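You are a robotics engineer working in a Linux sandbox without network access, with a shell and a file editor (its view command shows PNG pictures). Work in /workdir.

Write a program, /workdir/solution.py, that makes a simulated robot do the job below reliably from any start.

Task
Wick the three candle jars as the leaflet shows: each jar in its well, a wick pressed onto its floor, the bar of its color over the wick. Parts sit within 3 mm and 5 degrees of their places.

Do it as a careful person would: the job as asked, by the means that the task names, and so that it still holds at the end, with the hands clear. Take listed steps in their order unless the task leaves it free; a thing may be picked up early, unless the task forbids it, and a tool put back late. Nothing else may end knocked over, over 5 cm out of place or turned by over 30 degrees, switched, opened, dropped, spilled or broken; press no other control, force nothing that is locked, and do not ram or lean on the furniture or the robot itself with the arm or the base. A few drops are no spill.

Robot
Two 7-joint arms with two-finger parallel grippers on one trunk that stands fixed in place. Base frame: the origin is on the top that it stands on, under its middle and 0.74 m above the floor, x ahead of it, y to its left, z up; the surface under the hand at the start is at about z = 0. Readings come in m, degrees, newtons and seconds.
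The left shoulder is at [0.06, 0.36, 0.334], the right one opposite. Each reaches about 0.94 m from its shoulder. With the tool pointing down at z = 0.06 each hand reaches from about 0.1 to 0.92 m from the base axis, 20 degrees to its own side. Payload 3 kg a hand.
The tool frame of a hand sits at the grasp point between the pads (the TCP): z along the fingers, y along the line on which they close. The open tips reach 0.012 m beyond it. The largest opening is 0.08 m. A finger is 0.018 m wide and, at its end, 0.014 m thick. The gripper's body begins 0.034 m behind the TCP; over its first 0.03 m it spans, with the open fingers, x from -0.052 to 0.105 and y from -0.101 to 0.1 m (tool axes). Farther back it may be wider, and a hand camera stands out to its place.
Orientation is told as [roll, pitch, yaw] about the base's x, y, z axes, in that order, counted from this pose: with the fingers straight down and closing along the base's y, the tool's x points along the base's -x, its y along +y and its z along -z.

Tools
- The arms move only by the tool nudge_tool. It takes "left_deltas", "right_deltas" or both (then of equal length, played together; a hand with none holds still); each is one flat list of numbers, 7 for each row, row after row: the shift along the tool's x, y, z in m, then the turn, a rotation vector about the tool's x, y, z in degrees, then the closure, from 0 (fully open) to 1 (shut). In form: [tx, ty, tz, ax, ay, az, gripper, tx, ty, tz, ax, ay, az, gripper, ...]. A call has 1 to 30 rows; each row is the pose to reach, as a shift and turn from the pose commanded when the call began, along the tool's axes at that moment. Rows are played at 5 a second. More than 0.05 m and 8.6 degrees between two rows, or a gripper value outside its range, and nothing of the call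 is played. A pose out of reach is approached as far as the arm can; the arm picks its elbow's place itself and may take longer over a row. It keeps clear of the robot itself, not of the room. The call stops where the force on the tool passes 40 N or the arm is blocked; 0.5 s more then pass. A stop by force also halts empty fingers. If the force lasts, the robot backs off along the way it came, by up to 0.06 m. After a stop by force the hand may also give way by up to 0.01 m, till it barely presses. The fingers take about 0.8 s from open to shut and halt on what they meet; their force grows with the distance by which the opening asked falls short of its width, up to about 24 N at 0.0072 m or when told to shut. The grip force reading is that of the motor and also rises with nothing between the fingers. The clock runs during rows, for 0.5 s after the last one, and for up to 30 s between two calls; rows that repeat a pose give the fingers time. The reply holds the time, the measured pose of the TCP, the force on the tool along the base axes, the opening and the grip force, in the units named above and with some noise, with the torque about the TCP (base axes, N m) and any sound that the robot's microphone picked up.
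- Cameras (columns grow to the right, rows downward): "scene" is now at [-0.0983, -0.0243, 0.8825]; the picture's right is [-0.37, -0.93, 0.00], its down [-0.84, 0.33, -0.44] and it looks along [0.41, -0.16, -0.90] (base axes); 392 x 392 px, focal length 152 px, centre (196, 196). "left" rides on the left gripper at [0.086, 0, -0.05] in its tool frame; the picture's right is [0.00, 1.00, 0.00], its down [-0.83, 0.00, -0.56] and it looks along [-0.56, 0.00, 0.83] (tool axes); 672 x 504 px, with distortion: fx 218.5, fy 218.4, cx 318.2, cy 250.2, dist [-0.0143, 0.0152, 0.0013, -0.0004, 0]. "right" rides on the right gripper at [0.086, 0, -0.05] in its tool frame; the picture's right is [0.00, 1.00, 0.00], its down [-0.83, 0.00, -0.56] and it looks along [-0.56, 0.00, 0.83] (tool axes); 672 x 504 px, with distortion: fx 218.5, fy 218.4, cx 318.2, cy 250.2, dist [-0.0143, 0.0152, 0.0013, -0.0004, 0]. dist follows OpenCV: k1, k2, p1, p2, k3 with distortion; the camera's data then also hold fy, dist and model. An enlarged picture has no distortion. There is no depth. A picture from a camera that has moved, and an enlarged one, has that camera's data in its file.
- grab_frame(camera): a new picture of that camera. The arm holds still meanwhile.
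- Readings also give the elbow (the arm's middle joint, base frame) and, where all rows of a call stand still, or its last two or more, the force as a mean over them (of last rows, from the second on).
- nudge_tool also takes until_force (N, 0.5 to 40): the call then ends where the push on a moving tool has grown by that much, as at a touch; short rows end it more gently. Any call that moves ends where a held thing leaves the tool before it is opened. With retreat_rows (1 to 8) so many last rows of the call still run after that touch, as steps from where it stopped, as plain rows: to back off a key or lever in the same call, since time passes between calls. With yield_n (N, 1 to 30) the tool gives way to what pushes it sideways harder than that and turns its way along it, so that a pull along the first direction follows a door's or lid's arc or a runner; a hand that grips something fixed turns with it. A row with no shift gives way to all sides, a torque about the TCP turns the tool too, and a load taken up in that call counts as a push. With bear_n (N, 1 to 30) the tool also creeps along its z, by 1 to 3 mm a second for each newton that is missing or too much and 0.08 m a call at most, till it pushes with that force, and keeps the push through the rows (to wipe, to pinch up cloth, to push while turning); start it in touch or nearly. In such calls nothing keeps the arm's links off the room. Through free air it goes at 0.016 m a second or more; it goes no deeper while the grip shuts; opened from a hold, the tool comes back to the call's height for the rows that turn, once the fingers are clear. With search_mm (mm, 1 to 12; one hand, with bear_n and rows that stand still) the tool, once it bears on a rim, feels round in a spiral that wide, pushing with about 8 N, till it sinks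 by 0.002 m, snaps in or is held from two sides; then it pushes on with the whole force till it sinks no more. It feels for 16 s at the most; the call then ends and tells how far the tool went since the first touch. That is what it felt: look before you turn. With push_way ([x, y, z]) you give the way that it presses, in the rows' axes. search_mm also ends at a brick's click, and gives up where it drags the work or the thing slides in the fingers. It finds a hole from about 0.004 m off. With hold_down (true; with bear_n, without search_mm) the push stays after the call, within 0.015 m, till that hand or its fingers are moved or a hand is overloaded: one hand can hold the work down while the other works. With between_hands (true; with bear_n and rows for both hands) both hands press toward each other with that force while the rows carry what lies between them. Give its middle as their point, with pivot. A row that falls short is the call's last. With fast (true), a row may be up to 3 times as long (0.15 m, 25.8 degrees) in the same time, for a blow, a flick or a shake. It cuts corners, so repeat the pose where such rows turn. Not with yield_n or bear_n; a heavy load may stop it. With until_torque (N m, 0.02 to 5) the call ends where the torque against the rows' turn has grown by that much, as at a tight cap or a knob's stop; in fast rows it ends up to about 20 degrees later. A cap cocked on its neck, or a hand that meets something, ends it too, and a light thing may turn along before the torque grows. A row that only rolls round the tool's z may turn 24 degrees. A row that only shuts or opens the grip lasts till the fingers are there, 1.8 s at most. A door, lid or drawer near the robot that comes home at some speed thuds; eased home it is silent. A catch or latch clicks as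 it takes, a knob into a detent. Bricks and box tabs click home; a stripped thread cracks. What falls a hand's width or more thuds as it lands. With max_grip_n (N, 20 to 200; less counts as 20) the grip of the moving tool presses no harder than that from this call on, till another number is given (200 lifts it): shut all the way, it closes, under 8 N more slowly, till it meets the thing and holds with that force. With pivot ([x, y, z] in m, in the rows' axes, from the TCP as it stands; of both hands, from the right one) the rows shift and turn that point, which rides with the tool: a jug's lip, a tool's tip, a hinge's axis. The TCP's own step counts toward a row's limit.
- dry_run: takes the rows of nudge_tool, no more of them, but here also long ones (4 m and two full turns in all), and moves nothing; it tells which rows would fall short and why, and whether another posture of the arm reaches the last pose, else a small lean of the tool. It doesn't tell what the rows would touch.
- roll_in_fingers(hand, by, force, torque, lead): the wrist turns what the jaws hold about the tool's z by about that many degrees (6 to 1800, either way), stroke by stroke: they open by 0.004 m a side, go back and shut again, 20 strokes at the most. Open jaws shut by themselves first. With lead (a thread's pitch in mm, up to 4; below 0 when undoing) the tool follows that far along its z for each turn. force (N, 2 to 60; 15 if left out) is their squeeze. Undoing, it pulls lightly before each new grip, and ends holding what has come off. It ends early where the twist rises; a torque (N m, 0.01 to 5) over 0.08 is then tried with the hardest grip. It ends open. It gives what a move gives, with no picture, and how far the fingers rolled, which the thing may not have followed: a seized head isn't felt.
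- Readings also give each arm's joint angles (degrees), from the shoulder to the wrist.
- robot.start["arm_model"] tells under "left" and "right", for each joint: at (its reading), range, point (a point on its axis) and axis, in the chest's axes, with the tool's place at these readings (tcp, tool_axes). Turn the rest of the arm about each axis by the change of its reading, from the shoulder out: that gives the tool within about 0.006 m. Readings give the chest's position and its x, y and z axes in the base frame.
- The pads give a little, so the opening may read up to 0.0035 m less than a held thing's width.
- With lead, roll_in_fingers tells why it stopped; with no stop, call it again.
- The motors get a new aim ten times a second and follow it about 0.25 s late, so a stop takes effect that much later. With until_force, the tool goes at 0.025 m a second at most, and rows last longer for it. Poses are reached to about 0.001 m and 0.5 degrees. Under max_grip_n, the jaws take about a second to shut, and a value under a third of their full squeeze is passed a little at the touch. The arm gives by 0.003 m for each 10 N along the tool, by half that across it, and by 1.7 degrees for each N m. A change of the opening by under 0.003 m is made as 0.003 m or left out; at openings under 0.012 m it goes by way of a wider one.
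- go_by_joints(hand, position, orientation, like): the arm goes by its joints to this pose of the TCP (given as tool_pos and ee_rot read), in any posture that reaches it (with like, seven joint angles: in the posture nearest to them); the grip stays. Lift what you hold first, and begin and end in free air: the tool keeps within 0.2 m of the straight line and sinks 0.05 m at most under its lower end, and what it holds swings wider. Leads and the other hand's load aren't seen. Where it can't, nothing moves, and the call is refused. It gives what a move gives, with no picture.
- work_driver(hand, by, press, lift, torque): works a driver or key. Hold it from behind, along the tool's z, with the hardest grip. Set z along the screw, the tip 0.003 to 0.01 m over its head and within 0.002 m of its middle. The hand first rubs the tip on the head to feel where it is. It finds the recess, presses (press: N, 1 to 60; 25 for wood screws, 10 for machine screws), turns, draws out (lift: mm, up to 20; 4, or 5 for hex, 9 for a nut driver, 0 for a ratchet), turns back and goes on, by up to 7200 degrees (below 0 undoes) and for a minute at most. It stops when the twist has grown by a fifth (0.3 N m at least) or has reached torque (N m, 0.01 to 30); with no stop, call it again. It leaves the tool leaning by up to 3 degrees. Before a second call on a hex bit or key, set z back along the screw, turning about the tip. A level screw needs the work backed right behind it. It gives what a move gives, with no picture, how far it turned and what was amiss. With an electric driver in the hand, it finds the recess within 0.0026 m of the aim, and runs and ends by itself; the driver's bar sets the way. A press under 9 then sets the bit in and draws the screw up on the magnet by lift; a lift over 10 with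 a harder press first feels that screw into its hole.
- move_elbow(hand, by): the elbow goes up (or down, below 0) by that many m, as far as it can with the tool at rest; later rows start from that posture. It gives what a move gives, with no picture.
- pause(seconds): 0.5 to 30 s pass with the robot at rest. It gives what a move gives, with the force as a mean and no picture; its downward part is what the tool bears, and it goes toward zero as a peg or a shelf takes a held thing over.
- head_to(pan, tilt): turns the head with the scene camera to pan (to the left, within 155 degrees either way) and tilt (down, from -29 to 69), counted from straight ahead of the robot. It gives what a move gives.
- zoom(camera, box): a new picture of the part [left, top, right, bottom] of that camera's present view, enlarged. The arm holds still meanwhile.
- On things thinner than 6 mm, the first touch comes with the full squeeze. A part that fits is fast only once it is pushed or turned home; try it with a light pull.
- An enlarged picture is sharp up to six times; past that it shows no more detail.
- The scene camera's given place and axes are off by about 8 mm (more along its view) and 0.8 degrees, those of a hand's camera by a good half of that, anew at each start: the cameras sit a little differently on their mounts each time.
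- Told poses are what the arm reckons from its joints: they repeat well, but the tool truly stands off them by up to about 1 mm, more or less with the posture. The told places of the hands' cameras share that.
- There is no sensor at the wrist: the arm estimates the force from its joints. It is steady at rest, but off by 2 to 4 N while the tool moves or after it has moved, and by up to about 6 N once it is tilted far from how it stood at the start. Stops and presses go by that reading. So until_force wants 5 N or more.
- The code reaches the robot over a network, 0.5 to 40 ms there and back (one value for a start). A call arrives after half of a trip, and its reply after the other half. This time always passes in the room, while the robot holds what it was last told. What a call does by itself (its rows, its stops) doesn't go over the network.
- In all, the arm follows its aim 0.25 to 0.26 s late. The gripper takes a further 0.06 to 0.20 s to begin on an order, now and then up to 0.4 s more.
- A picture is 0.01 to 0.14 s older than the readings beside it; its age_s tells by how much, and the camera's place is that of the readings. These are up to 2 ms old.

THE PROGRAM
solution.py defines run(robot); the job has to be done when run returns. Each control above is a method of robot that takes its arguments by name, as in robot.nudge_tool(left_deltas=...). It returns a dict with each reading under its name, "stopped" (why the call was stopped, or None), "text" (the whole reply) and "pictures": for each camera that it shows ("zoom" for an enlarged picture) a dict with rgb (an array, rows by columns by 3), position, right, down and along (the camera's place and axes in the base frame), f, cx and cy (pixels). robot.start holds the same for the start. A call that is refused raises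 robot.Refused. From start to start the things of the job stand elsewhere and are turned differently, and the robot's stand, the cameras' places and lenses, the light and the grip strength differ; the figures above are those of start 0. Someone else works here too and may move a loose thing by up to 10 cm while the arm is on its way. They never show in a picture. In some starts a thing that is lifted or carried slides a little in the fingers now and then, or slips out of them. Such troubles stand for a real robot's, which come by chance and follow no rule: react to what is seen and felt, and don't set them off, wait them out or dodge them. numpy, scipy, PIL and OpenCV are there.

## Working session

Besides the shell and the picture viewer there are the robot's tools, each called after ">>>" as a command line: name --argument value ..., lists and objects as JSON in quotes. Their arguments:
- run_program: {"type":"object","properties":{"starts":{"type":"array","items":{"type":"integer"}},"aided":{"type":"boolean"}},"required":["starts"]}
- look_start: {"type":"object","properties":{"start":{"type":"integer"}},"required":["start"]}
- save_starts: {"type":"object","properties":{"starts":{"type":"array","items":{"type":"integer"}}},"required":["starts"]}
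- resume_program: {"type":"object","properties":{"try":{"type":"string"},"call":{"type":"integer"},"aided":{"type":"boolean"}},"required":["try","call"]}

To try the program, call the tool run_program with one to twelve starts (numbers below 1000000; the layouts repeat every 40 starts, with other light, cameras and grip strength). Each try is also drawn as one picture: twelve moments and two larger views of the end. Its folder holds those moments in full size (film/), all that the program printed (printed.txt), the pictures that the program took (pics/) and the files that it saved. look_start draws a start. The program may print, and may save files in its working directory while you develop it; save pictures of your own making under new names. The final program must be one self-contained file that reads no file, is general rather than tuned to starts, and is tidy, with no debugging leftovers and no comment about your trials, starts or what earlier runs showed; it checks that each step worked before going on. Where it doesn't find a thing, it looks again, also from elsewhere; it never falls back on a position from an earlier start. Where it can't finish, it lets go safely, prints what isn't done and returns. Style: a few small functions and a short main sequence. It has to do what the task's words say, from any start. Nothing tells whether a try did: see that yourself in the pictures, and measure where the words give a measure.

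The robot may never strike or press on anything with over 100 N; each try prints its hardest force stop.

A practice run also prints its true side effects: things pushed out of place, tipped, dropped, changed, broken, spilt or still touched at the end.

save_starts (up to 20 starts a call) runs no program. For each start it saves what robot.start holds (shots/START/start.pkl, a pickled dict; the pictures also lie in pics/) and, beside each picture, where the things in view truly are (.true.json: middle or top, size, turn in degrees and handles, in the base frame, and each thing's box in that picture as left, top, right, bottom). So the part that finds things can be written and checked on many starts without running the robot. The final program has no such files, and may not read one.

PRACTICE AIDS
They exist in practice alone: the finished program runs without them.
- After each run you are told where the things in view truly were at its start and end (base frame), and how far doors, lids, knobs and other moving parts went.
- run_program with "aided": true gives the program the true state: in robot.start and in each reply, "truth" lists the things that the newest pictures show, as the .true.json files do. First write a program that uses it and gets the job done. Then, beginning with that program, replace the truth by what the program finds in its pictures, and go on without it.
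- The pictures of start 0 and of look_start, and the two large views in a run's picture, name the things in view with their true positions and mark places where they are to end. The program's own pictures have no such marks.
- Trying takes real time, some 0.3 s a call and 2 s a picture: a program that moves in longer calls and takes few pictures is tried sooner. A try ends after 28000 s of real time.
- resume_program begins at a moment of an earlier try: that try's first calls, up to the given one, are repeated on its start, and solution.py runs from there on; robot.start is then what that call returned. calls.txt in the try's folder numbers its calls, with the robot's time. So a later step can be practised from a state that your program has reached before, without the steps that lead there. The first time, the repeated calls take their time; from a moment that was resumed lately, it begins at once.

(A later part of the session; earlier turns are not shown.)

```bash
cd /workdir; ls; wc -l src/*; cat build.sh; cat src/a_head.py src/b_vision.py
```

```text
build.sh
data.py
devlib.py
drawl.py
exp.py
feas.py
final.py
fit_tray.py
kin.py
m_scene0.png
m_scene1.png
mont.py
pics
runs
shots
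solution.py
src
start0
summ.py
summ.txt
t.py
t2.py
t3.py
t4.py
t5.py
t6.py
t7.py
t8.py
trayall.py
trays.pkl
v.png
v1.png
   88 src/a_head.py
  221 src/b_vision.py
  194 src/c_arm.py
  467 src/d_task.py
   69 src/z_dev.py
 1039 total
#!/bin/bash
cd /workdir
cat src/a_head.py src/b_vision.py src/c_arm.py src/d_task.py > final.py
if [ "$1" = final ]; then cp final.py solution.py; else cat final.py src/z_dev.py > solution.py; fi
python3 -c "import ast;ast.parse(open('solution.py').read())" && python3 -B -c "import solution" && wc -l final.py
"""Wick three candle jars: the jars into their wells, a wick into each, then the bars.

A pose is [x, y, z, yaw, tilt] in metres and degrees; the tilt is about the pose's own y.
The hand's frame sits at the TCP, with z up the fingers and y along the closing line. The hand
works tilted, so that the arm reaches in close to its shoulder, the camera looks straight down
and a wick's end passes beside the palm.
"""
import contextlib
import copy
import itertools

import cv2
import numpy as np
from scipy import ndimage
from scipy.optimize import least_squares
from scipy.spatial.transform import Rotation

# Colour: jar radius, jar height, place of its well along the tray.
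JARS = {"orange": (0.0225, 0.046, -0.095),
        "green": (0.0255, 0.058, -0.005),
        "blue": (0.0285, 0.070, 0.092)}
TRAY_TOP, WELL_FLOOR, JAR_FLOOR = 0.022, 0.010, 0.007
SCREWS = np.array([[x, y, 0.023] for x in (-0.0341, 0.0341) for y in (-0.1354, 0.1354)])
WICK_LENGTH, BAR_HEIGHT, BAR_FEET = 0.092, 0.015, 0.007
SOCKETS = [[0, y, 0.006] for y in (-0.055, 0, 0.055)]
FULLY_OPEN = 0.08
TILTS = (30, 39, 48)
ENOUGH_ROOM = 0.003
# Where the hand looks for things: distance from its shoulder, bearing toward the other arm.
LOOKOUTS = [(0.26, 75), (0.3, 20), (0.48, -10), (0.28, -40), (0.58, 10), (0.42, 70), (0.2, 110)]


class Trouble(Exception):
    """A step did not work out."""


class NoRoom(Trouble):
    """The hand has no clear way to where it is wanted."""


# ---------------------------------------------------------------- geometry

def frame(pose):
    """The 4 x 4 matrix of a pose, or those of a list of poses."""
    pose = np.asarray(pose, float)
    matrix = np.tile(np.eye(4), pose.shape[:-1] + (1, 1))
    matrix[..., :3, :3] = Rotation.from_euler("ZY", pose[..., 3:], degrees=True).as_matrix()
    matrix[..., :3, 3] = pose[..., :3]
    return matrix


def pose_of(matrix):
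    """The pose nearest to a matrix."""
    yaw = np.arctan2(-matrix[0, 1], matrix[1, 1])
    tilt = np.arctan2(-matrix[2, 0], matrix[2, 2])
    return np.r_[matrix[:3, 3], np.degrees([yaw, tilt])]


def rigid(shift, turn):
    matrix = np.eye(4)
    matrix[:3, :3], matrix[:3, 3] = turn.as_matrix(), shift
    return matrix


def apply(matrix, points):
    return np.asarray(points) @ matrix[..., :3, :3].swapaxes(-1, -2) + matrix[..., None, :3, 3]


def raised(pose, by):
    return pose + np.array([0, 0, by, 0, 0])


def shifted(pose, ahead, aside=0.0):
    """A pose moved on the level, along and across its yaw."""
    cos, sin = np.cos(np.radians(pose[3])), np.sin(np.radians(pose[3]))
    return pose + np.array([ahead * cos - aside * sin, ahead * sin + aside * cos, 0, 0, 0])


def wrap(angle, period=360):
    return (angle + period / 2) % period - period / 2


def grid(*axes):
    return np.array(list(itertools.product(*axes)), float)


def apart(a, b):
    return np.hypot(a[0] - b[0], a[1] - b[1])


# ---------------------------------------------------------------- shapes

def ring(radius, low, high, count=36, centre=(0, 0), hole=False):
    """Outline of a cylinder, as rows of [x, y, low z, high z, normal x, normal y]."""
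    angle = np.linspace(0, 2 * np.pi, count, endpoint=False)
    normal = np.column_stack([np.cos(angle), np.sin(angle)])
    return np.column_stack([centre + radius * normal, np.full(count, low), np.full(count, high),
                            -normal if hole else normal])


def block(width, length, low, high, count=14, arch=0.0):
    """Outline of a block that is long in y; `arch` is the gap under its long sides."""
    along = np.linspace(-0.38 if arch else -0.47, 0.38 if arch else 0.47, count) * length
    across = np.linspace(-0.4, 0.4, max(5, count // 3)) * width
    return np.array([[s * width / 2, y, low + arch, high, s, 0] for s in (-1, 1) for y in along]
                    + [[x, s * length / 2, low, high, 0, s] for s in (-1, 1) for x in across])


class Shape:
    """What a thing looks like: its colour, its outline, and the flanks of a cylinder."""

    def __init__(self, colour, outline, flank_radius=0.0, flank_heights=()):
        self.colour, self.outline = colour, outline
        self.flank_radius, self.flank_heights = flank_radius, np.array(flank_heights)
        self.height = outline[:, 3].max()
        self.corners = grid(*[(column.min(), column.max()) for column in
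                              (outline[:, 0], outline[:, 1], outline[:, 2:4])])

    def box(self, pose, margin):
        """The corners of the box around the shape at a pose."""
        return apply(frame(pose), self.corners + margin * np.sign(self.corners - self.corners.mean(0)))

    def silhouette(self, eyes):
        """Points on the silhouette and their outward normals, for each place of the eye."""
        xy, normal = self.outline[:, :2], self.outline[:, 4:]
        facing = ((eyes[:, None, :2] - xy) * normal).sum(-1) > 0
        z = np.where(facing, self.outline[:, 2], self.outline[:, 3])
        points = [np.dstack([xy + 0 * z[..., None], z])]
        normals = [np.dstack([normal + 0 * z[..., None], 0 * z])]
        distance = np.hypot(eyes[:, 0], eyes[:, 1])
        swing = np.arccos(np.minimum(1, self.flank_radius / np.maximum(distance, 1e-6)))
        for sign in (-1, 1):
            angle = np.arctan2(eyes[:, 1], eyes[:, 0]) + sign * swing
            out = np.column_stack([np.cos(angle), np.sin(angle), 0 * angle])[:, None]
            points.append(out * self.flank_radius + self.flank_heights[:, None] * [0, 0, 1])
            normals.append(out + 0 * points[-1])
        return np.hstack(points), np.hstack(normals)


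def jar_shapes(colour):
    """A jar as a patch of colour, and with its inner edges for a close look."""
    radius, height, _ = JARS[colour]
    outside, flanks = ring(radius, 0.0005, height - 0.001, 48), np.linspace(0.15, 0.85, 5) * height
    inside = ring(radius - 0.0034, height - 0.001, height - 0.001, 48, hole=True)
    return Shape(colour, outside, radius, flanks), Shape("any", np.vstack([outside, inside]), radius, flanks)


def bar_shapes(colour, length):
    """A bar as a patch of colour, and with its inner edges for a close look."""
    outside = block(0.02, length, 0, BAR_HEIGHT, arch=BAR_FEET)
    inside = [block(0.02, length, BAR_HEIGHT, BAR_HEIGHT), ring(0.00225, BAR_HEIGHT, BAR_HEIGHT, 20, hole=True),
              [[x, y * length / 2, 0, BAR_HEIGHT, np.sign(x), 0]
               for x in (-0.01, 0.01) for y in (-0.96, -0.92, -0.88, 0.88, 0.92, 0.96)]]
    return Shape(colour, outside), Shape("any", np.vstack([outside, *inside]))


def leaflet_shape():
    """The foot and the slanted sides of the leaflet, which leans back along its x."""
    foot = [[0, y, 0, 0, -1, 0] for y in np.linspace(-0.2, 0.2, 24)]
    sides = [[0.572 * z, s * 0.21, z, z, 0, s] for s in (-1, 1) for z in np.linspace(0.03, 0.25, 10)]
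    return Shape("card", np.array(foot + sides))


TRAY = Shape("wood", block(0.088, 0.29, 0, TRAY_TOP, 30))
SCREW = Shape("wood", ring(0.0035, 0.0225, 0.023, 16, hole=True))
WELLS = Shape("any", np.vstack([ring(radius + 0.0024, TRAY_TOP, TRAY_TOP, centre=(0, y), hole=True)
                                for radius, _, y in JARS.values()]))
HOLDER = Shape("orange", block(0.05, 0.17, 0, 0.014, 20))
WICK = Shape("pale", np.vstack([ring(0.0099, 0.0005, 0.001, 36), ring(0.0016, 0.04, 0.0905, 24)]),
             0.0014, np.r_[np.linspace(0.012, 0.065, 8), 0.088, 0.09])
LEAFLET = leaflet_shape()


# ---------------------------------------------------------------- seeing

def colour_map(rgb, colour):
    """How strongly each pixel shows a colour; a step of 1 is a clear edge."""
    total = rgb.sum(-1) + 0.1
    r, g, b = np.moveaxis(rgb, -1, 0) / total
    if colour == "any":
        return np.dstack([3 * np.log(total), 12 * (r - b), 12 * (g - b)])
    if colour == "pale":
        return 3 * np.log(total) - 8 * np.ptp(rgb, axis=-1) / total
    if colour == "card":
        return ndimage.grey_closing(3 * np.log(total) + 8 * np.clip(r - b, 0, 0.06), 15)
    strength = {"orange": 12 * (r - g), "blue": 8 * (b - r), "green": 12 * (g - np.maximum(r, b)),
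                "wood": 12 * np.minimum(g - b, 0.15)}
    return np.maximum(strength[colour], 0)


class Picture:
    """An undistorted, white-balanced picture with the place of its camera."""

    def __init__(self, data, white=255.0, correction=np.eye(4)):
        self.rgb = (data["rgb"] / white).astype(np.float32)
        self.f, self.centre = data["f"], np.array([data["cx"], data["cy"]])
        self.told = np.eye(4)
        self.told[:3] = np.column_stack([data[k] for k in ("right", "down", "along", "position")])
        self.eye = self.told @ correction
        self.maps = {}

    def pixels(self, points, eye=None):
        eye = self.eye if eye is None else eye
        seen = (points - eye[:3, 3]) @ eye[:3, :3]
        return self.centre + self.f * seen[..., :2] / np.maximum(seen[..., 2:], 1e-3)

    def sample(self, image, points):
        """The image's values at a 2-d array of points; NaN out of view."""
        where = np.clip(self.pixels(points) - 0.5, -9, 9999).astype(np.float32)
        return cv2.remap(image, where, None, cv2.INTER_LINEAR, borderValue=(np.nan,) * 4)

    def shows(self, points):
        pixels = self.pixels(points)
        return (pixels > 0).all() and (pixels < self.rgb.shape[1::-1]).all()

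    def grey(self, around):
        """The colour of the table top about a place, for the white balance."""
        spots = grid(*[np.linspace(-0.15, 0.15, 31)] * 2, [0]) + [*around[:2], 0]
        return np.nanmedian(self.sample(self.rgb, spots[None])[0], axis=0) * 255 * 2

    def hide(self, points):
        """Grey out what lies within the hull of these points."""
        hull = cv2.convexHull(np.clip(self.pixels(points), -9999, 9999).astype(np.int32))
        cv2.fillConvexPoly(self.rgb, hull, (0.5, 0.5, 0.5))
        self.maps = {}

    def map(self, colour, blur):
        blur = round(float(np.clip(blur, 0.5, 12)), 1)
        if (colour, blur) not in self.maps:
            self.maps[colour, blur] = cv2.GaussianBlur(colour_map(self.rgb, colour), (0, 0), blur)
        return self.maps[colour, blur]

    def score(self, shape, poses, width, within=np.eye(4), limit=np.tanh):
        """How much of the shape's silhouette shows as an edge, for each pose (up to 1)."""
        frames = within @ frame(poses)
        eyes = apply(np.linalg.inv(frames), self.eye[None, :3, 3])[:, 0]
        points, normals = shape.silhouette(eyes)
        pixel = np.median(np.linalg.norm(eyes, axis=1)) / self.f
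        width = max(width, pixel)
        image = self.map(shape.colour, 0.6 * width / pixel)
        step = (self.sample(image, apply(frames, points - width * normals))
                - self.sample(image, apply(frames, points + width * normals)))
        if step.ndim == 3:
            step = np.linalg.norm(step, axis=2)
        return np.nan_to_num(limit(step)).mean(1)

    def fit(self, shape, pose, reach, finest=0.0005, within=np.eye(4)):
        """The best pose within about `reach` (one for each coordinate) of a guess, and its score."""
        pose, step = np.array(pose, float), np.array(reach, float) / 2
        moves = grid(*[(0, -1, 1, -2, 2) if r else (0,) for r in reach])
        for _ in range(14):
            poses = pose + moves * step
            best = self.score(shape, poses, max(step[:2].max(), finest), within, np.arcsinh).argmax()
            pose = poses[best]
            if abs(moves[best]).max() < 2 or step[:2].max() > 0.002:
                step = step / 2
            if step[:2].max() < finest / 8:
                break
        return pose, self.score(shape, [pose], max(finest, 0.0012), within)[0]

    def fit_held(self, shape, within):
        """How far a held thing has slid from the frame that it last had, and the score."""
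        def span(low, high, step):
            return np.arange(low, high + step / 2, step)

        wide = grid(span(-0.0096, 0.0096, 0.0008), [0], span(-0.015, 0.006, 0.0015), [0], span(-12, 12, 1.5))
        fine = grid(span(-0.0008, 0.0008, 0.0002), span(-0.0008, 0.0008, 0.0004),
                    span(-0.0015, 0.0015, 0.0005), [0], span(-1.5, 1.5, 0.5))
        best = np.zeros(5)
        for moves, width in ((wide, 0.0006), (fine, 0.0003)):
            poses = best + moves
            scores = np.hstack([self.score(shape, part, width, within, np.arcsinh)
                                for part in np.array_split(poses, 8)])
            best = poses[np.argmax(scores - np.linalg.norm(poses * [20, 0, 20, 0, 0.02], axis=1))]
        return best, self.score(shape, [best], 0.0008, within)[0]

    def spots(self, shape, size, area):
        """The places on the table where the shape's colour stands out most."""
        cell = size / 4
        ground = np.stack(np.meshgrid(np.arange(*area[0], cell), np.arange(*area[1], cell),
                                      [shape.height * 0.8], indexing="ij"), -1)[:, :, 0]
        top = self.sample(self.map(shape.colour, 1), ground)
        top = np.minimum(np.nan_to_num(top), 3)
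        blob = cv2.GaussianBlur(top, (0, 0), 1.5) - 0.7 * cv2.GaussianBlur(top, (0, 0), 6)
        peaks = (blob == ndimage.maximum_filter(blob, 5)) & (blob > 0.2)
        return ground[peaks][np.argsort(-blob[peaks])[:12]]

    def search(self, shape, size, turns, area=((-0.2, 0.95), (-0.85, 0.85))):
        """The best match of a shape anywhere on the table, and its score."""
        offsets = np.arange(-4, 5) * size / 5
        near = grid(offsets, offsets, [0], turns, [0])
        rough = []
        for x, y, _ in self.spots(shape, size, area):
            scores = self.score(shape, near + [x, y, 0, 0, 0], size / 5)
            rough.append((scores.max(), near[scores.argmax()] + [x, y, 0, 0, 0]))
        reach = [size / 4, size / 4, 0, 8 * (len(turns) > 1), 0]
        fits = [self.fit(shape, pose, reach, 0.001) for _, pose in sorted(rough, key=lambda r: -r[0])[:3]]
        return max(fits, key=lambda fit: fit[1], default=(None, 0))

    def leaflet(self):
        """The leaflet's pose; it faces the robot, so its x points away from it."""
        best = []
        for yaw in range(-76, 77, 4):
            poses = grid(np.arange(0.25, 0.7, 0.01), np.arange(-0.3, 0.3, 0.01), [0], [yaw], [0])
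            scores = self.score(LEAFLET, poses, 0.007)
            best.append((scores.max(), poses[scores.argmax()]))
        fits = [self.fit(LEAFLET, pose, [0.01, 0.01, 0, 3, 0], 0.003)
                for _, pose in sorted(best, key=lambda b: -b[0])[:5]]
        return max(fits, key=lambda fit: fit[1])
```

```bash
cd /workdir; cat src/c_arm.py
```

```text
# ---------------------------------------------------------------- keeping clear

def box_faces(x, y, z, step=0.008):
    """Points on the faces of a box with these spans."""
    points = grid(*[np.linspace(low, high, 2 + int((high - low) / step)) for low, high in (x, y, z)])
    return points[np.isin(points[:, 0], x) | np.isin(points[:, 1], y) | np.isin(points[:, 2], z)]


PALM = np.vstack([box_faces((-0.021, 0.021), (-0.102, 0.102), (0.034, 0.06)),
                  box_faces((-0.03, 0.03), (-0.102, 0.102), (0.06, 0.11), 0.016),
                  box_faces((0.02, 0.053), (-0.018, 0.018), (0.038, 0.078)),
                  box_faces((-0.11, -0.04), (-0.018, 0.018), (0.04, 0.078), 0.012),
                  box_faces((-0.045, 0.045), (-0.09, 0.09), (0.1, 0.145), 0.03),
                  box_faces((-0.048, 0.048), (-0.048, 0.048), (0.145, 0.29), 0.03)])


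def hand_points(opening):
    finger = np.vstack([box_faces((-0.009, 0.009), (0, 0.014), (-0.012, 0.008)),
                        box_faces((-0.011, 0.011), (0.004, 0.026), (0.008, 0.034))])
    return np.vstack([PALM, *[(finger + [0, opening / 2, 0]) * [1, side, 1] for side in (-1, 1)]])


# An obstacle: its pose, its half width and half length, the radius around these, its height.
ROBOT = [([0, 0, 0, 0, 0], 0, 0, 0.054, 0.05),
         ([-0.02, 0, 0, 0, 0], 0.09, 0.03, 0, 0.115),
         ([0.015, 0, 0, 0, -8], 0, 0, 0.03, 1),
         *[([0.01, y, 0, 0, 0], 0.09, 0.08, 0.02, 0.025) for y in (-0.36, 0.36)],
         *[([0.02, y, 0, 0, 0], 0.04, 0, 0.075, 0.15) for y in (-0.36, 0.36)],
         *[([0.06, y, 0, 0, 0], 0, 0, 0.075, 0.45) for y in (-0.36, 0.36)]]


def clearance(points, obstacles):
    """For each set of points, its least distance from the obstacles (0.1 at the most)."""
    least = np.full(len(points), 0.1)
    for pose, half_x, half_y, radius, top in obstacles:
        x, y, z = np.moveaxis(apply(np.linalg.inv(frame(pose)), points), -1, 0)
        aside = np.hypot(np.maximum(abs(x) - half_x, 0), np.maximum(abs(y) - half_y, 0))
        least = np.minimum(least, np.maximum(aside - radius, z - top).min(1))
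    return least


def line(start, end, stride=0.03):
    """Evenly spaced poses after `start`, up to `end`."""
    step = end - start
    step[3] = wrap(step[3])
    count = 1 + int(max(np.linalg.norm(step[:3]) / stride, np.linalg.norm(step[3:]) / 7))
    return start + step * np.linspace(0, 1, count + 1)[1:, None]


# ---------------------------------------------------------------- the robot

class Camera:
    """Takes enlarged pictures, which are free of distortion."""

    def __init__(self, robot, name):
        self.robot, self.name = robot, name
        self.lens = Picture(robot.start["pictures"][name])
        self.white, self.correction = None, np.eye(4)

    def shoot(self, points=None, eye=None):
        """A picture that frames the points, or the whole view."""
        size = self.lens.rgb.shape[1::-1]
        box = np.array([(0, 0), size])
        if points is not None:
            pixels = np.clip(self.lens.pixels(points, eye @ self.correction), 8, np.subtract(size, 8))
            box = np.array([pixels.min(0) - 8, pixels.max(0) + 8])
        data = self.robot.zoom(camera=self.name, box=box.astype(int).ravel().tolist())["pictures"]["zoom"]
        if self.white is None:
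            self.white = Picture(data).grey([0.3, 0])
        return Picture(data, self.white, self.correction)


class Arm:
    """The moves of one arm, its fingers and its camera."""

    def __init__(self, robot, side):
        self.robot, self.side, self.sign = robot, side, 1 if side == "left" else -1
        self.shoulder = np.array([0.06, 0.36 * self.sign, 0.334])
        self.opening = FULLY_OPEN
        self.read(robot.start)
        self.aim = self.at
        self.camera = Camera(robot, side)
        self.mount = np.linalg.inv(self.at) @ self.camera.lens.told

    def read(self, reply):
        turn = Rotation.from_euler("xyz", reply[self.side + "_ee_rot"], degrees=True)
        self.at = rigid(reply[self.side + "_tool_pos"], turn)
        self.pose, self.width = pose_of(self.at), reply[self.side + "_grip_width"]
        self.stopped, self.text = reply["stopped"], reply["text"]

    def look(self, points=None):
        return self.camera.shoot(points, self.at @ self.mount)

    def rows(self, frames):
        steps, flip = np.linalg.inv(self.aim) @ frames, [-1, 1, -1]
        turns = Rotation.from_matrix(steps[:, :3, :3]).as_rotvec(degrees=True)
        closure = np.full(len(steps), 1 - self.opening / FULLY_OPEN)
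        rows = np.column_stack([steps[:, :3, 3] * flip, turns * flip, closure])
        return {self.side + "_deltas": rows.ravel().tolist()}

    def follow(self, poses, **options):
        """Play these poses, and tell whether the hand got to the last one."""
        for part in np.array_split(poses, 1 + len(poses) // 22):
            self.read(self.robot.nudge_tool(**self.rows(frame(part)), **options))
            miss = self.pose - part[-1]
            miss[3] = wrap(miss[3])
            if self.stopped or np.linalg.norm(miss[:3]) > 0.005 or abs(miss[3:]).max() > 2:
                self.aim = frame(self.pose)
                return False
            self.aim = frame(part[-1] + 0.4 * miss)
        return True

    def go(self, pose, stride=0.03, **options):
        return self.follow(line(pose_of(self.aim), pose, stride), **options)

    def settle(self, pose):
        """Go to a pose nearby, as exactly as the arm can."""
        for _ in range(4):
            if not self.go(pose, 0.015):
                raise Trouble("the arm was held up")
            if apart(self.pose, pose) < 0.0006:
                return

    def fingers(self, opening):
        self.opening = min(opening, FULLY_OPEN)
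        self.read(self.robot.nudge_tool(**self.rows(self.aim[None])))

    def polar(self, poses):
        """Distance and bearing from the shoulder, z, yaw counted from that bearing, and tilt."""
        x, y, z, yaw, tilt = np.asarray(poses).T
        x, y, middle = x - self.shoulder[0], y - self.shoulder[1], -45 * self.sign
        bearing = np.degrees(np.arctan2(y, x))
        return np.array([np.hypot(x, y), bearing, z, wrap(yaw - bearing - middle) + middle, tilt]).T

    def unpolar(self, polar):
        distance, bearing, z, yaw, tilt = np.asarray(polar).T
        x, y = distance * np.cos(np.radians(bearing)), distance * np.sin(np.radians(bearing))
        return np.array([x + self.shoulder[0], y + self.shoulder[1], z, yaw + bearing, tilt]).T

    def wrists(self, frames):
        """For each frame of the hand, points along the wrist's axis, and its distance from the shoulder."""
        up, flange = frames[:, :3, 2], apply(frames, [[0, 0, 0.207]])[:, 0]
        across = np.cross(up, (flange - self.shoulder) * [1, 1, 0])
        across /= np.linalg.norm(across, axis=1, keepdims=True)
        wrist = flange + 0.088 * np.cross(up, across)
        return (wrist[:, None] + across[:, None] * np.array([[-0.07], [0], [0.07]]),
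                np.linalg.norm(wrist - self.shoulder, axis=1))

    def room(self, poses, points, obstacles):
        """The clearance of hand and wrist at each pose; -1 where it is out of reach."""
        frames = frame(poses)
        wrists, span = self.wrists(frames)
        room = np.minimum(clearance(apply(frames, points), obstacles), clearance(wrists, obstacles) - 0.06)
        twist = self.polar(poses)[:, 3] + 45 * self.sign
        return np.where((span > 0.18) & (span < 0.7) & (abs(twist) < 155), room, -1)

    def ease(self, poses):
        """1 for a pose that the arm takes with ease; less for a twisted wrist, a folded or stretched arm."""
        span, twist = self.wrists(frame(poses))[1], self.polar(poses)[:, 3]
        strain = ((twist / 100) ** 2 + abs(poses[:, 4] - TILTS[0]) / 15
                  + np.maximum(0.23 - span, 0) / 0.012 + np.maximum(span - 0.65, 0) / 0.025)
        return 1 / (1 + 0.1 * strain)

    def can_follow(self, poses):
        picked = np.unique(np.linspace(0, len(poses) - 1, 30).round().astype(int))
        return "fall short" not in self.robot.dry_run(**self.rows(frame(poses[picked])))["text"]

    def sweep(self, goal, bulge):
        """Poses on a curve around the shoulder, from here to the goal."""
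        start, end = self.polar(self.pose), self.polar(goal)
        share = np.linspace(0, 1, 200)[:, None]
        poses = self.unpolar(start + share * (end - start) + np.sin(np.pi * share) * [bulge, 0, 0, 0, 0])
        steps = np.diff(poses, axis=0)
        size = np.maximum(np.linalg.norm(steps[:, :3], axis=1) / 0.028, np.linalg.norm(steps[:, 3:], axis=1) / 6)
        counted = np.r_[0, np.cumsum(size)]
        return poses[np.searchsorted(counted, np.linspace(0, counted[-1], 2 + int(counted[-1])))]

    def ways(self, goal, points, obstacles):
        """Clear ways to a pose, the low ones first."""
        wanted = min(0.015, *self.room(np.array([self.pose, goal]), points, obstacles) - 0.003)
        lowest = min(self.pose[2], goal[2])
        for floor, bulge in itertools.product(np.arange(lowest, 0.42, 0.025), (0, 0.07, -0.07)):
            way = self.sweep(goal, bulge)
            way[:, 2] = np.maximum(way[:, 2], floor)
            way = np.vstack([line(self.pose, way[0]), way[1:], line(way[-1], goal)])
            if self.room(way, points, obstacles).min() > max(wanted, -0.5):
                yield way

    def route(self, goal, points, obstacles, then):
        """A clear way to a pose that the arm can take, and go on from to `then`; or None."""
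        ways = itertools.islice(self.ways(goal, points, obstacles), 0, 12, 2)
        return next((way for way in ways if self.can_follow(np.vstack([way, then]))), None)
```

```bash
cd /workdir; cat src/d_task.py | head -330
```

```text
# ---------------------------------------------------------------- the things

class Grasp:
    """A way to hold a part: the hand's turns and tilts, the TCP's place on it, and its width there."""

    def __init__(self, turns, tilts, behind, height, width, spare=0.016):
        self.turns, self.variants = turns, grid(tilts, behind)
        self.height, self.width, self.opening = height, width, min(width + spare, FULLY_OPEN)

    def poses(self, at):
        """The hand's poses for a part at this pose, by variant and by turn."""
        return np.array([[shifted(at + [0, 0, self.height, turn, 0], behind) + [0, 0, 0, 0, tilt]
                          for turn in self.turns] for tilt, behind in self.variants])


class Thing:
    """A loose thing. A part has a seat in the tray, which it enters from `entry` above."""

    def __init__(self, kind, colour, shapes, footprint, grasps=(), seat=0.0, entry=0.0):
        self.kind, self.colour, self.name = kind, colour, f"{colour} {kind}"
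        self.shape, self.detail = shapes
        self.footprint, self.grasps, self.seat, self.entry = footprint, grasps, seat, entry
        self.is_round = footprint[0] == 0
        self.pose, self.done = None, False

    def corners(self, margin):
        return self.shape.box(self.pose, margin)

    def reach(self, distance, angle):
        return [distance, distance, 0, 0 if self.is_round else angle, 0]


def make_parts(colour):
    """The jar, the wick and the bar that belong together."""
    radius, height, _ = JARS[colour]
    length, wick_foot, bar_foot = 2 * radius + 0.013, WELL_FLOOR + JAR_FLOOR, WELL_FLOOR + height - BAR_FEET
    around, askew = range(0, 360, 15), [side + skew for side in (90, 270) for skew in (-30, -15, 15, 30)]
    low_tilts = (0, 15, *TILTS)
    bar_grasps = [Grasp((0, 180), TILTS, [0.004], 0.018, length, 0.012),
                  Grasp((0, 180), low_tilts, [0.002], 0.018, length, 0.012),
                  Grasp((90, 270), low_tilts, [0.004, -0.012, 0.02], 0.018, 0.02),
                  Grasp(askew, low_tilts, [0.004], 0.018, 0.02, 0.028)]
    return (Thing("jar", colour, jar_shapes(colour), (0, 0, radius),
                  [Grasp(around, (21, *TILTS), [0], height - 0.01, 2 * radius)], WELL_FLOOR, TRAY_TOP - WELL_FLOOR),
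            Thing("wick", colour, (WICK, WICK), (0, 0, 0.005),
                  [Grasp(around, TILTS, [0], WICK_LENGTH - 0.01, 0.003)], wick_foot, height - JAR_FLOOR),
            Thing("bar", colour, bar_shapes(colour, length), (0.01, length / 2, 0),
                  bar_grasps, bar_foot, wick_foot + WICK_LENGTH - bar_foot))


class Bench:
    """The working arm, and what is known of the table."""

    def __init__(self, robot):
        self.robot, self.arm, self.tray, self.leaflet = robot, None, None, None
        self.jars, self.wicks, self.bars = zip(*map(make_parts, JARS))
        self.parts = self.jars + self.wicks + self.bars
        self.holder = Thing("holder", "wick", (HOLDER, HOLDER), (0.025, 0.085, 0))
        self.sightings = []
        self.held, self.hold = None, None

    def home(self, part):
        return shifted(raised(self.tray, part.seat), 0, JARS[part.colour][2])

    def filled(self):
        """The bench as it will be once the jars and wicks are set."""
        later = copy.copy(self)
        later.parts = [*map(copy.copy, self.jars + self.wicks), *self.bars]
        for part in later.parts[:-len(self.bars)]:
            part.pose, part.done = self.home(part), True
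        return later

    def obstacles(self, without=()):
        things = [thing for thing in [self.holder, *self.parts] if thing not in [*without, self.held]]
        found = [(thing.pose, *thing.footprint, thing.shape.height) for thing in things if thing.pose is not None]
        unseen = [(np.zeros(5), 1, 1, 0, 0.1)] if len(found) < len(things) else []
        leaflet = [(shifted(self.leaflet, foot) + [0, 0, -0.005, 0, lean], 0.012, 0.208, 0.005, length)
                   for foot, lean, length in ((0.012, 30, 0.31), (0.18, -9, 0.272))]
        return [*ROBOT, *leaflet, (self.tray, 0.044, 0.145, 0, TRAY_TOP), *found, *unseen]

    def merit(self, poses, opening, without=()):
        """The clearance at each pose, a little less where the arm is strained."""
        flat = poses.reshape(-1, 5)
        room = self.arm.room(flat, hand_points(opening), self.obstacles(without))
        return (np.minimum(room, 0.014) * self.arm.ease(flat)).reshape(poses.shape[:-1])

    def travel(self, goals, above=0.0):
        """Go `above` the first of these poses that a way leads to, and tell which it was."""
        points = hand_points(self.arm.opening)
        if self.held:
            points = np.vstack([points, apply(self.hold, box_faces(*self.held.shape.corners[[0, -1]].T))])
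        for goal in goals[:20]:
            way = self.arm.route(raised(goal, above), points, self.obstacles(), goal)
            if way is not None:
                if not self.arm.follow(way):
                    raise Trouble(f"the arm was held up on its way ({self.arm.stopped})")
                return goal
        raise NoRoom("the arm finds no clear way")

    def overlook(self, spot, height, turn=0):
        """Bring the hand's camera over a spot, with the hand turned from its bearing by about `turn`."""
        facing = np.array([*spot[:2], height, self.arm.polar(spot)[1] + turn, 0])
        choices = grid([0, 0.03, 0.07, 0.12], [0, -20, 20, -45, 45, -80, 80], TILTS[:2])
        poses = np.array([shifted(facing + [0, 0, up, aside, tilt], 0.04 + height / 3) for up, aside, tilt in choices])
        clear = self.arm.room(poses, hand_points(self.arm.opening), self.obstacles()) > 0.025
        self.travel(poses[clear][np.argsort(np.abs(choices[clear]) @ [600, 1, 3])])


# ---------------------------------------------------------------- finding

def choose_arm(bench):
    """Find tray and leaflet with the head's camera; take the arm at the tray and park the other."""
    camera, area = Camera(bench.robot, "scene"), ((0.1, 0.7), (-0.5, 0.5))
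    table = grid(*area, [0])
    for pan in (None, 0, -30, 30):
        if pan is not None:
            bench.robot.head_to(pan=pan, tilt=60)
        eye = camera.shoot().told
        bench.tray, score = camera.shoot(table, eye).search(TRAY, 0.08, range(0, 180, 6), area)
        if score > 0.35:
            break
    else:
        raise Trouble("the tray is not to be seen")
    side, other = ("left", "right") if bench.tray[1] > 0 else ("right", "left")
    bench.arm, idle = Arm(bench.robot, side), Arm(bench.robot, other)
    idle.go(np.r_[idle.pose[:2], 0.45, idle.pose[3:]])
    idle.go(np.array([0.33, 0.2 * idle.sign, 0.55, 0, 0]))
    bench.leaflet, score = camera.shoot(table, eye).leaflet()
    if score < 0.3:
        raise Trouble("the leaflet is not to be seen")


def sight_screws(bench, along, height, turn, doubt):
    """Look at the tray, whose place is known within `doubt`, and note where its screws show."""
    bench.overlook(shifted(bench.tray, 0, along), height, turn)
    picture = bench.arm.look(TRAY.box(bench.tray, doubt))
    tray, _ = picture.fit(TRAY, bench.tray, [doubt, doubt, 0, 150 * doubt, 0], 0.001)
    for index, screw in enumerate(apply(frame(tray), SCREWS)):
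        pose, score = picture.fit(SCREW, [*screw[:2], 0, 0, 0], [0.003, 0.003, 0, 0, 0], 0.0003)
        if score > 0.45:
            bench.sightings.append((picture, index, picture.pixels(np.r_[pose[:2], screw[2]])))


def calibrate(bench):
    """Work out how the hand's camera truly sits and where the tray is, from the sightings of its screws."""
    def unpack(values):
        return rigid(values[:3], Rotation.from_rotvec(values[3:6])), np.r_[values[6:8], 0, values[8], 0]

    def misses(values):
        correction, tray = unpack(values)
        screws = apply(frame(tray), SCREWS)
        return np.hstack([picture.pixels(screws[index], picture.told @ correction) - pixel
                          for picture, index, pixel in bench.sightings] + [values[:3] * 60, values[3:6] * 40])

    rough = least_squares(misses, np.r_[np.zeros(6), bench.tray[[0, 1, 3]]], x_scale="jac")
    result = least_squares(misses, rough.x, x_scale="jac", loss="soft_l1")
    if len(bench.sightings) < 7 or np.median(abs(result.fun)) > 1.5:
        raise Trouble("the tray's screws could not be measured")
    bench.arm.camera.correction, tray = unpack(result.x)
    bench.leaflet[:2] += tray[:2] - bench.tray[:2]
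    bench.tray = tray


def orient_tray(bench):
    """Turn the tray's pose so that the wells lie in the order of their sizes."""
    bench.overlook(bench.tray, 0.12)
    picture = bench.arm.look(TRAY.box(bench.tray, 0))
    fits = [picture.fit(WELLS, bench.tray + [0, 0, 0, turn, 0], [0.001, 0.001, 0, 0, 0]) for turn in (0, 180)]
    bench.tray[3] = max(fits, key=lambda fit: fit[1])[0][3]


def learn_table(bench):
    """Calibrate the hand's camera on the tray, and find all the parts."""
    for along, turn in ((0, -60), (0, 60), (-0.1, 0), (0.1, 0)):
        sight_screws(bench, along, 0.19, turn, 0.04)
    calibrate(bench)
    find(bench, bench.parts)
    for along in (-0.09, 0.09):
        sight_screws(bench, along, 0.08, 0, 0.004)
    calibrate(bench)
    orient_tray(bench)


def track(thing, picture):
    """Bring a thing's pose up to date with a picture; tell whether the picture shows it."""
    score = 0
    if thing.pose is not None:
        pose, score = picture.fit(thing.shape, thing.pose, thing.reach(0.006, 5))
    if score < 0.6:
        size = 2 * max(thing.footprint[0], thing.footprint[2])
        pose, score = picture.search(thing.shape, size, (0,) if thing.is_round else range(0, 180, 12))
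    if score >= 0.6:
        thing.pose = pose
    return score >= 0.6


def track_wicks(bench, picture):
    """Share out the wicks that stand in the holder among those still to be set."""
    fits = [picture.fit(WICK, [*socket, 0, 0], [0.003, 0.003, 0, 0, 0])
            for socket in apply(frame(bench.holder.pose), SOCKETS)]
    standing = [pose for pose, score in fits if score > 0.55]
    waiting = [wick for wick in bench.wicks if not wick.done]
    if len(standing) < len(waiting):
        return []
    for wick, pose in zip(waiting, sorted(standing, key=lambda pose: apart(pose, bench.tray))):
        wick.pose = pose
    return waiting


def survey(bench):
    """Take a wide picture, bring the loose things up to date with it, and list those it shows."""
    picture, seen = bench.arm.look(), []
    picture.hide(apply(frame(bench.leaflet), LEAFLET.outline[:, :3]))
    if track(bench.holder, picture):
        seen += track_wicks(bench, picture)
        picture.hide(bench.holder.corners(0.002))
    for part in sorted(bench.jars + bench.bars, key=lambda part: not part.done):
        if not part.done and track(part, picture):
            seen.append(part)
        if part.done or part in seen:
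            picture.hide(part.corners(0.002))
    return seen


def find(bench, parts):
    """Look over the table from one place after another, till each of these parts was seen."""
    arm, missing = bench.arm, set(parts)
    tour = arm.unpolar([[distance, -arm.sign * bearing, 0, 0, 0] for distance, bearing in LOOKOUTS])
    for spot in [part.pose for part in parts if part.pose is not None][:1] + list(tour):
        with contextlib.suppress(NoRoom):
            bench.overlook(spot, 0.22)
            missing -= set(survey(bench))
        if not missing:
            return
    raise Trouble("not found: " + ", ".join(part.name for part in missing))


# ---------------------------------------------------------------- handling

def in_the_way(bench, part):
    """The things that do not count as obstacles when a part is set down in the tray."""
    return [part] + [other for other in bench.parts if other.done and part.kind != "jar"]


def grips(bench, part, grasp, goal=None):
    """The poses to grip a part from, so that it can also be set down at the goal; best first, with merits."""
    poses = grasp.poses(part.pose)
    merits = bench.merit(poses, grasp.opening, [part])
    if goal is not None:
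        putting = bench.merit(grasp.poses(goal), grasp.opening, in_the_way(bench, part)).max(1, keepdims=True)
        merits = np.minimum(merits, putting) * 0.9 + np.maximum(merits, putting) * 0.1
    order = np.argsort(-merits.ravel())[:np.sum(merits > ENOUGH_ROOM)]
    return poses.reshape(-1, 5)[order], max(merits.max(), 0)


def nearest(poses, pose):
    misses = poses.reshape(-1, 5) - pose
    misses[:, 3] = wrap(misses[:, 3])
    return pose + misses[np.argmin(abs(misses) @ [500, 500, 0, 1, 1])]


def approach(bench, part, grasp, goal):
    """Hover over a part until a fresh look agrees with the plan; give the pose to grip it from."""
    bench.arm.opening = grasp.opening
    for _ in range(5):
        grip = bench.travel(grips(bench, part, grasp, goal)[0], above=0.06)
        if part not in survey(bench):
            find(bench, [part])
            continue
        grip = nearest(grasp.poses(part.pose), grip)
        if apart(grip, bench.arm.pose) < 0.012 and bench.merit(grip, grasp.opening, [part]) > ENOUGH_ROOM / 2:
            return grip
    raise Trouble(f"the {part.name} does not keep its place")


def take(bench, part, grasp, goal=None):
    """Grip a part and lift it."""
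    arm, grip = bench.arm, approach(bench, part, grasp, goal)
    if not (arm.go(raised(grip, 0.05)) and arm.go(grip, 0.01, until_force=7)):
        raise Trouble(f"the hand met something on its way down to the {part.name}")
    pose, score = arm.look(part.corners(0.008)).fit(part.detail, part.pose, part.reach(0.002, 3), 0.0003)
    if score < 0.55 or apart(pose, part.pose) > 0.004:
        raise Trouble(f"the {part.name} is not between the fingers")
    grip = nearest(grasp.poses(pose), grip)
    arm.settle(grip)
    arm.fingers(0)
    pose[3] = grip[3] + (0 if part.is_round else 90 * round((pose[3] - grip[3]) / 90))
    bench.held, bench.hold, part.pose = part, np.linalg.inv(arm.at) @ frame(pose), pose
    bench.hold[1, 3] = 0
    check_grip(bench, grasp)
    arm.go(raised(grip, 0.03), 0.015)
    check_grip(bench, grasp)


def check_grip(bench, grasp):
    if not -min(0.004, grasp.width / 2) < bench.arm.width - grasp.width < 0.002:
        raise Trouble(f"the {bench.held.name} is not in the fingers")


def check_hold(bench, grasp):
    """See how the held part sits in the fingers now."""
    part, within = bench.held, bench.arm.at @ bench.hold
    part.pose = pose_of(within)
    check_grip(bench, grasp)
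    slide, score = bench.arm.look(part.corners(0.012)).fit_held(part.detail, within)
    if score < 0.5:
        raise Trouble(f"the {part.name} is not to be seen in the fingers")
    bench.hold = bench.hold @ frame(slide)


def holding_at(bench, goal):
    """The hand's pose that has the held part at the goal."""
    return pose_of(frame(goal) @ np.linalg.inv(bench.hold))


def carry(bench, grasp, goal, height):
    """Bring the held part over its goal; give the pose that it is to have there."""
    goals = goal + grid([0], [0], [0], range(0, 360, 15 if bench.held.is_round else 180), [0])
    hands = np.array([holding_at(bench, pose) for pose in goals])
    merits = bench.merit(hands, grasp.opening, in_the_way(bench, bench.held))
    hand = bench.travel(hands[np.argsort(-merits)[:np.sum(merits > 0)]], above=height)
    check_grip(bench, grasp)
    return goals[np.argmin(abs(hands - hand).sum(1))]


def seat(bench, grasp, goal):
    """Lower the held part into its seat, until it is felt to stand there."""
    def hand(height):
```

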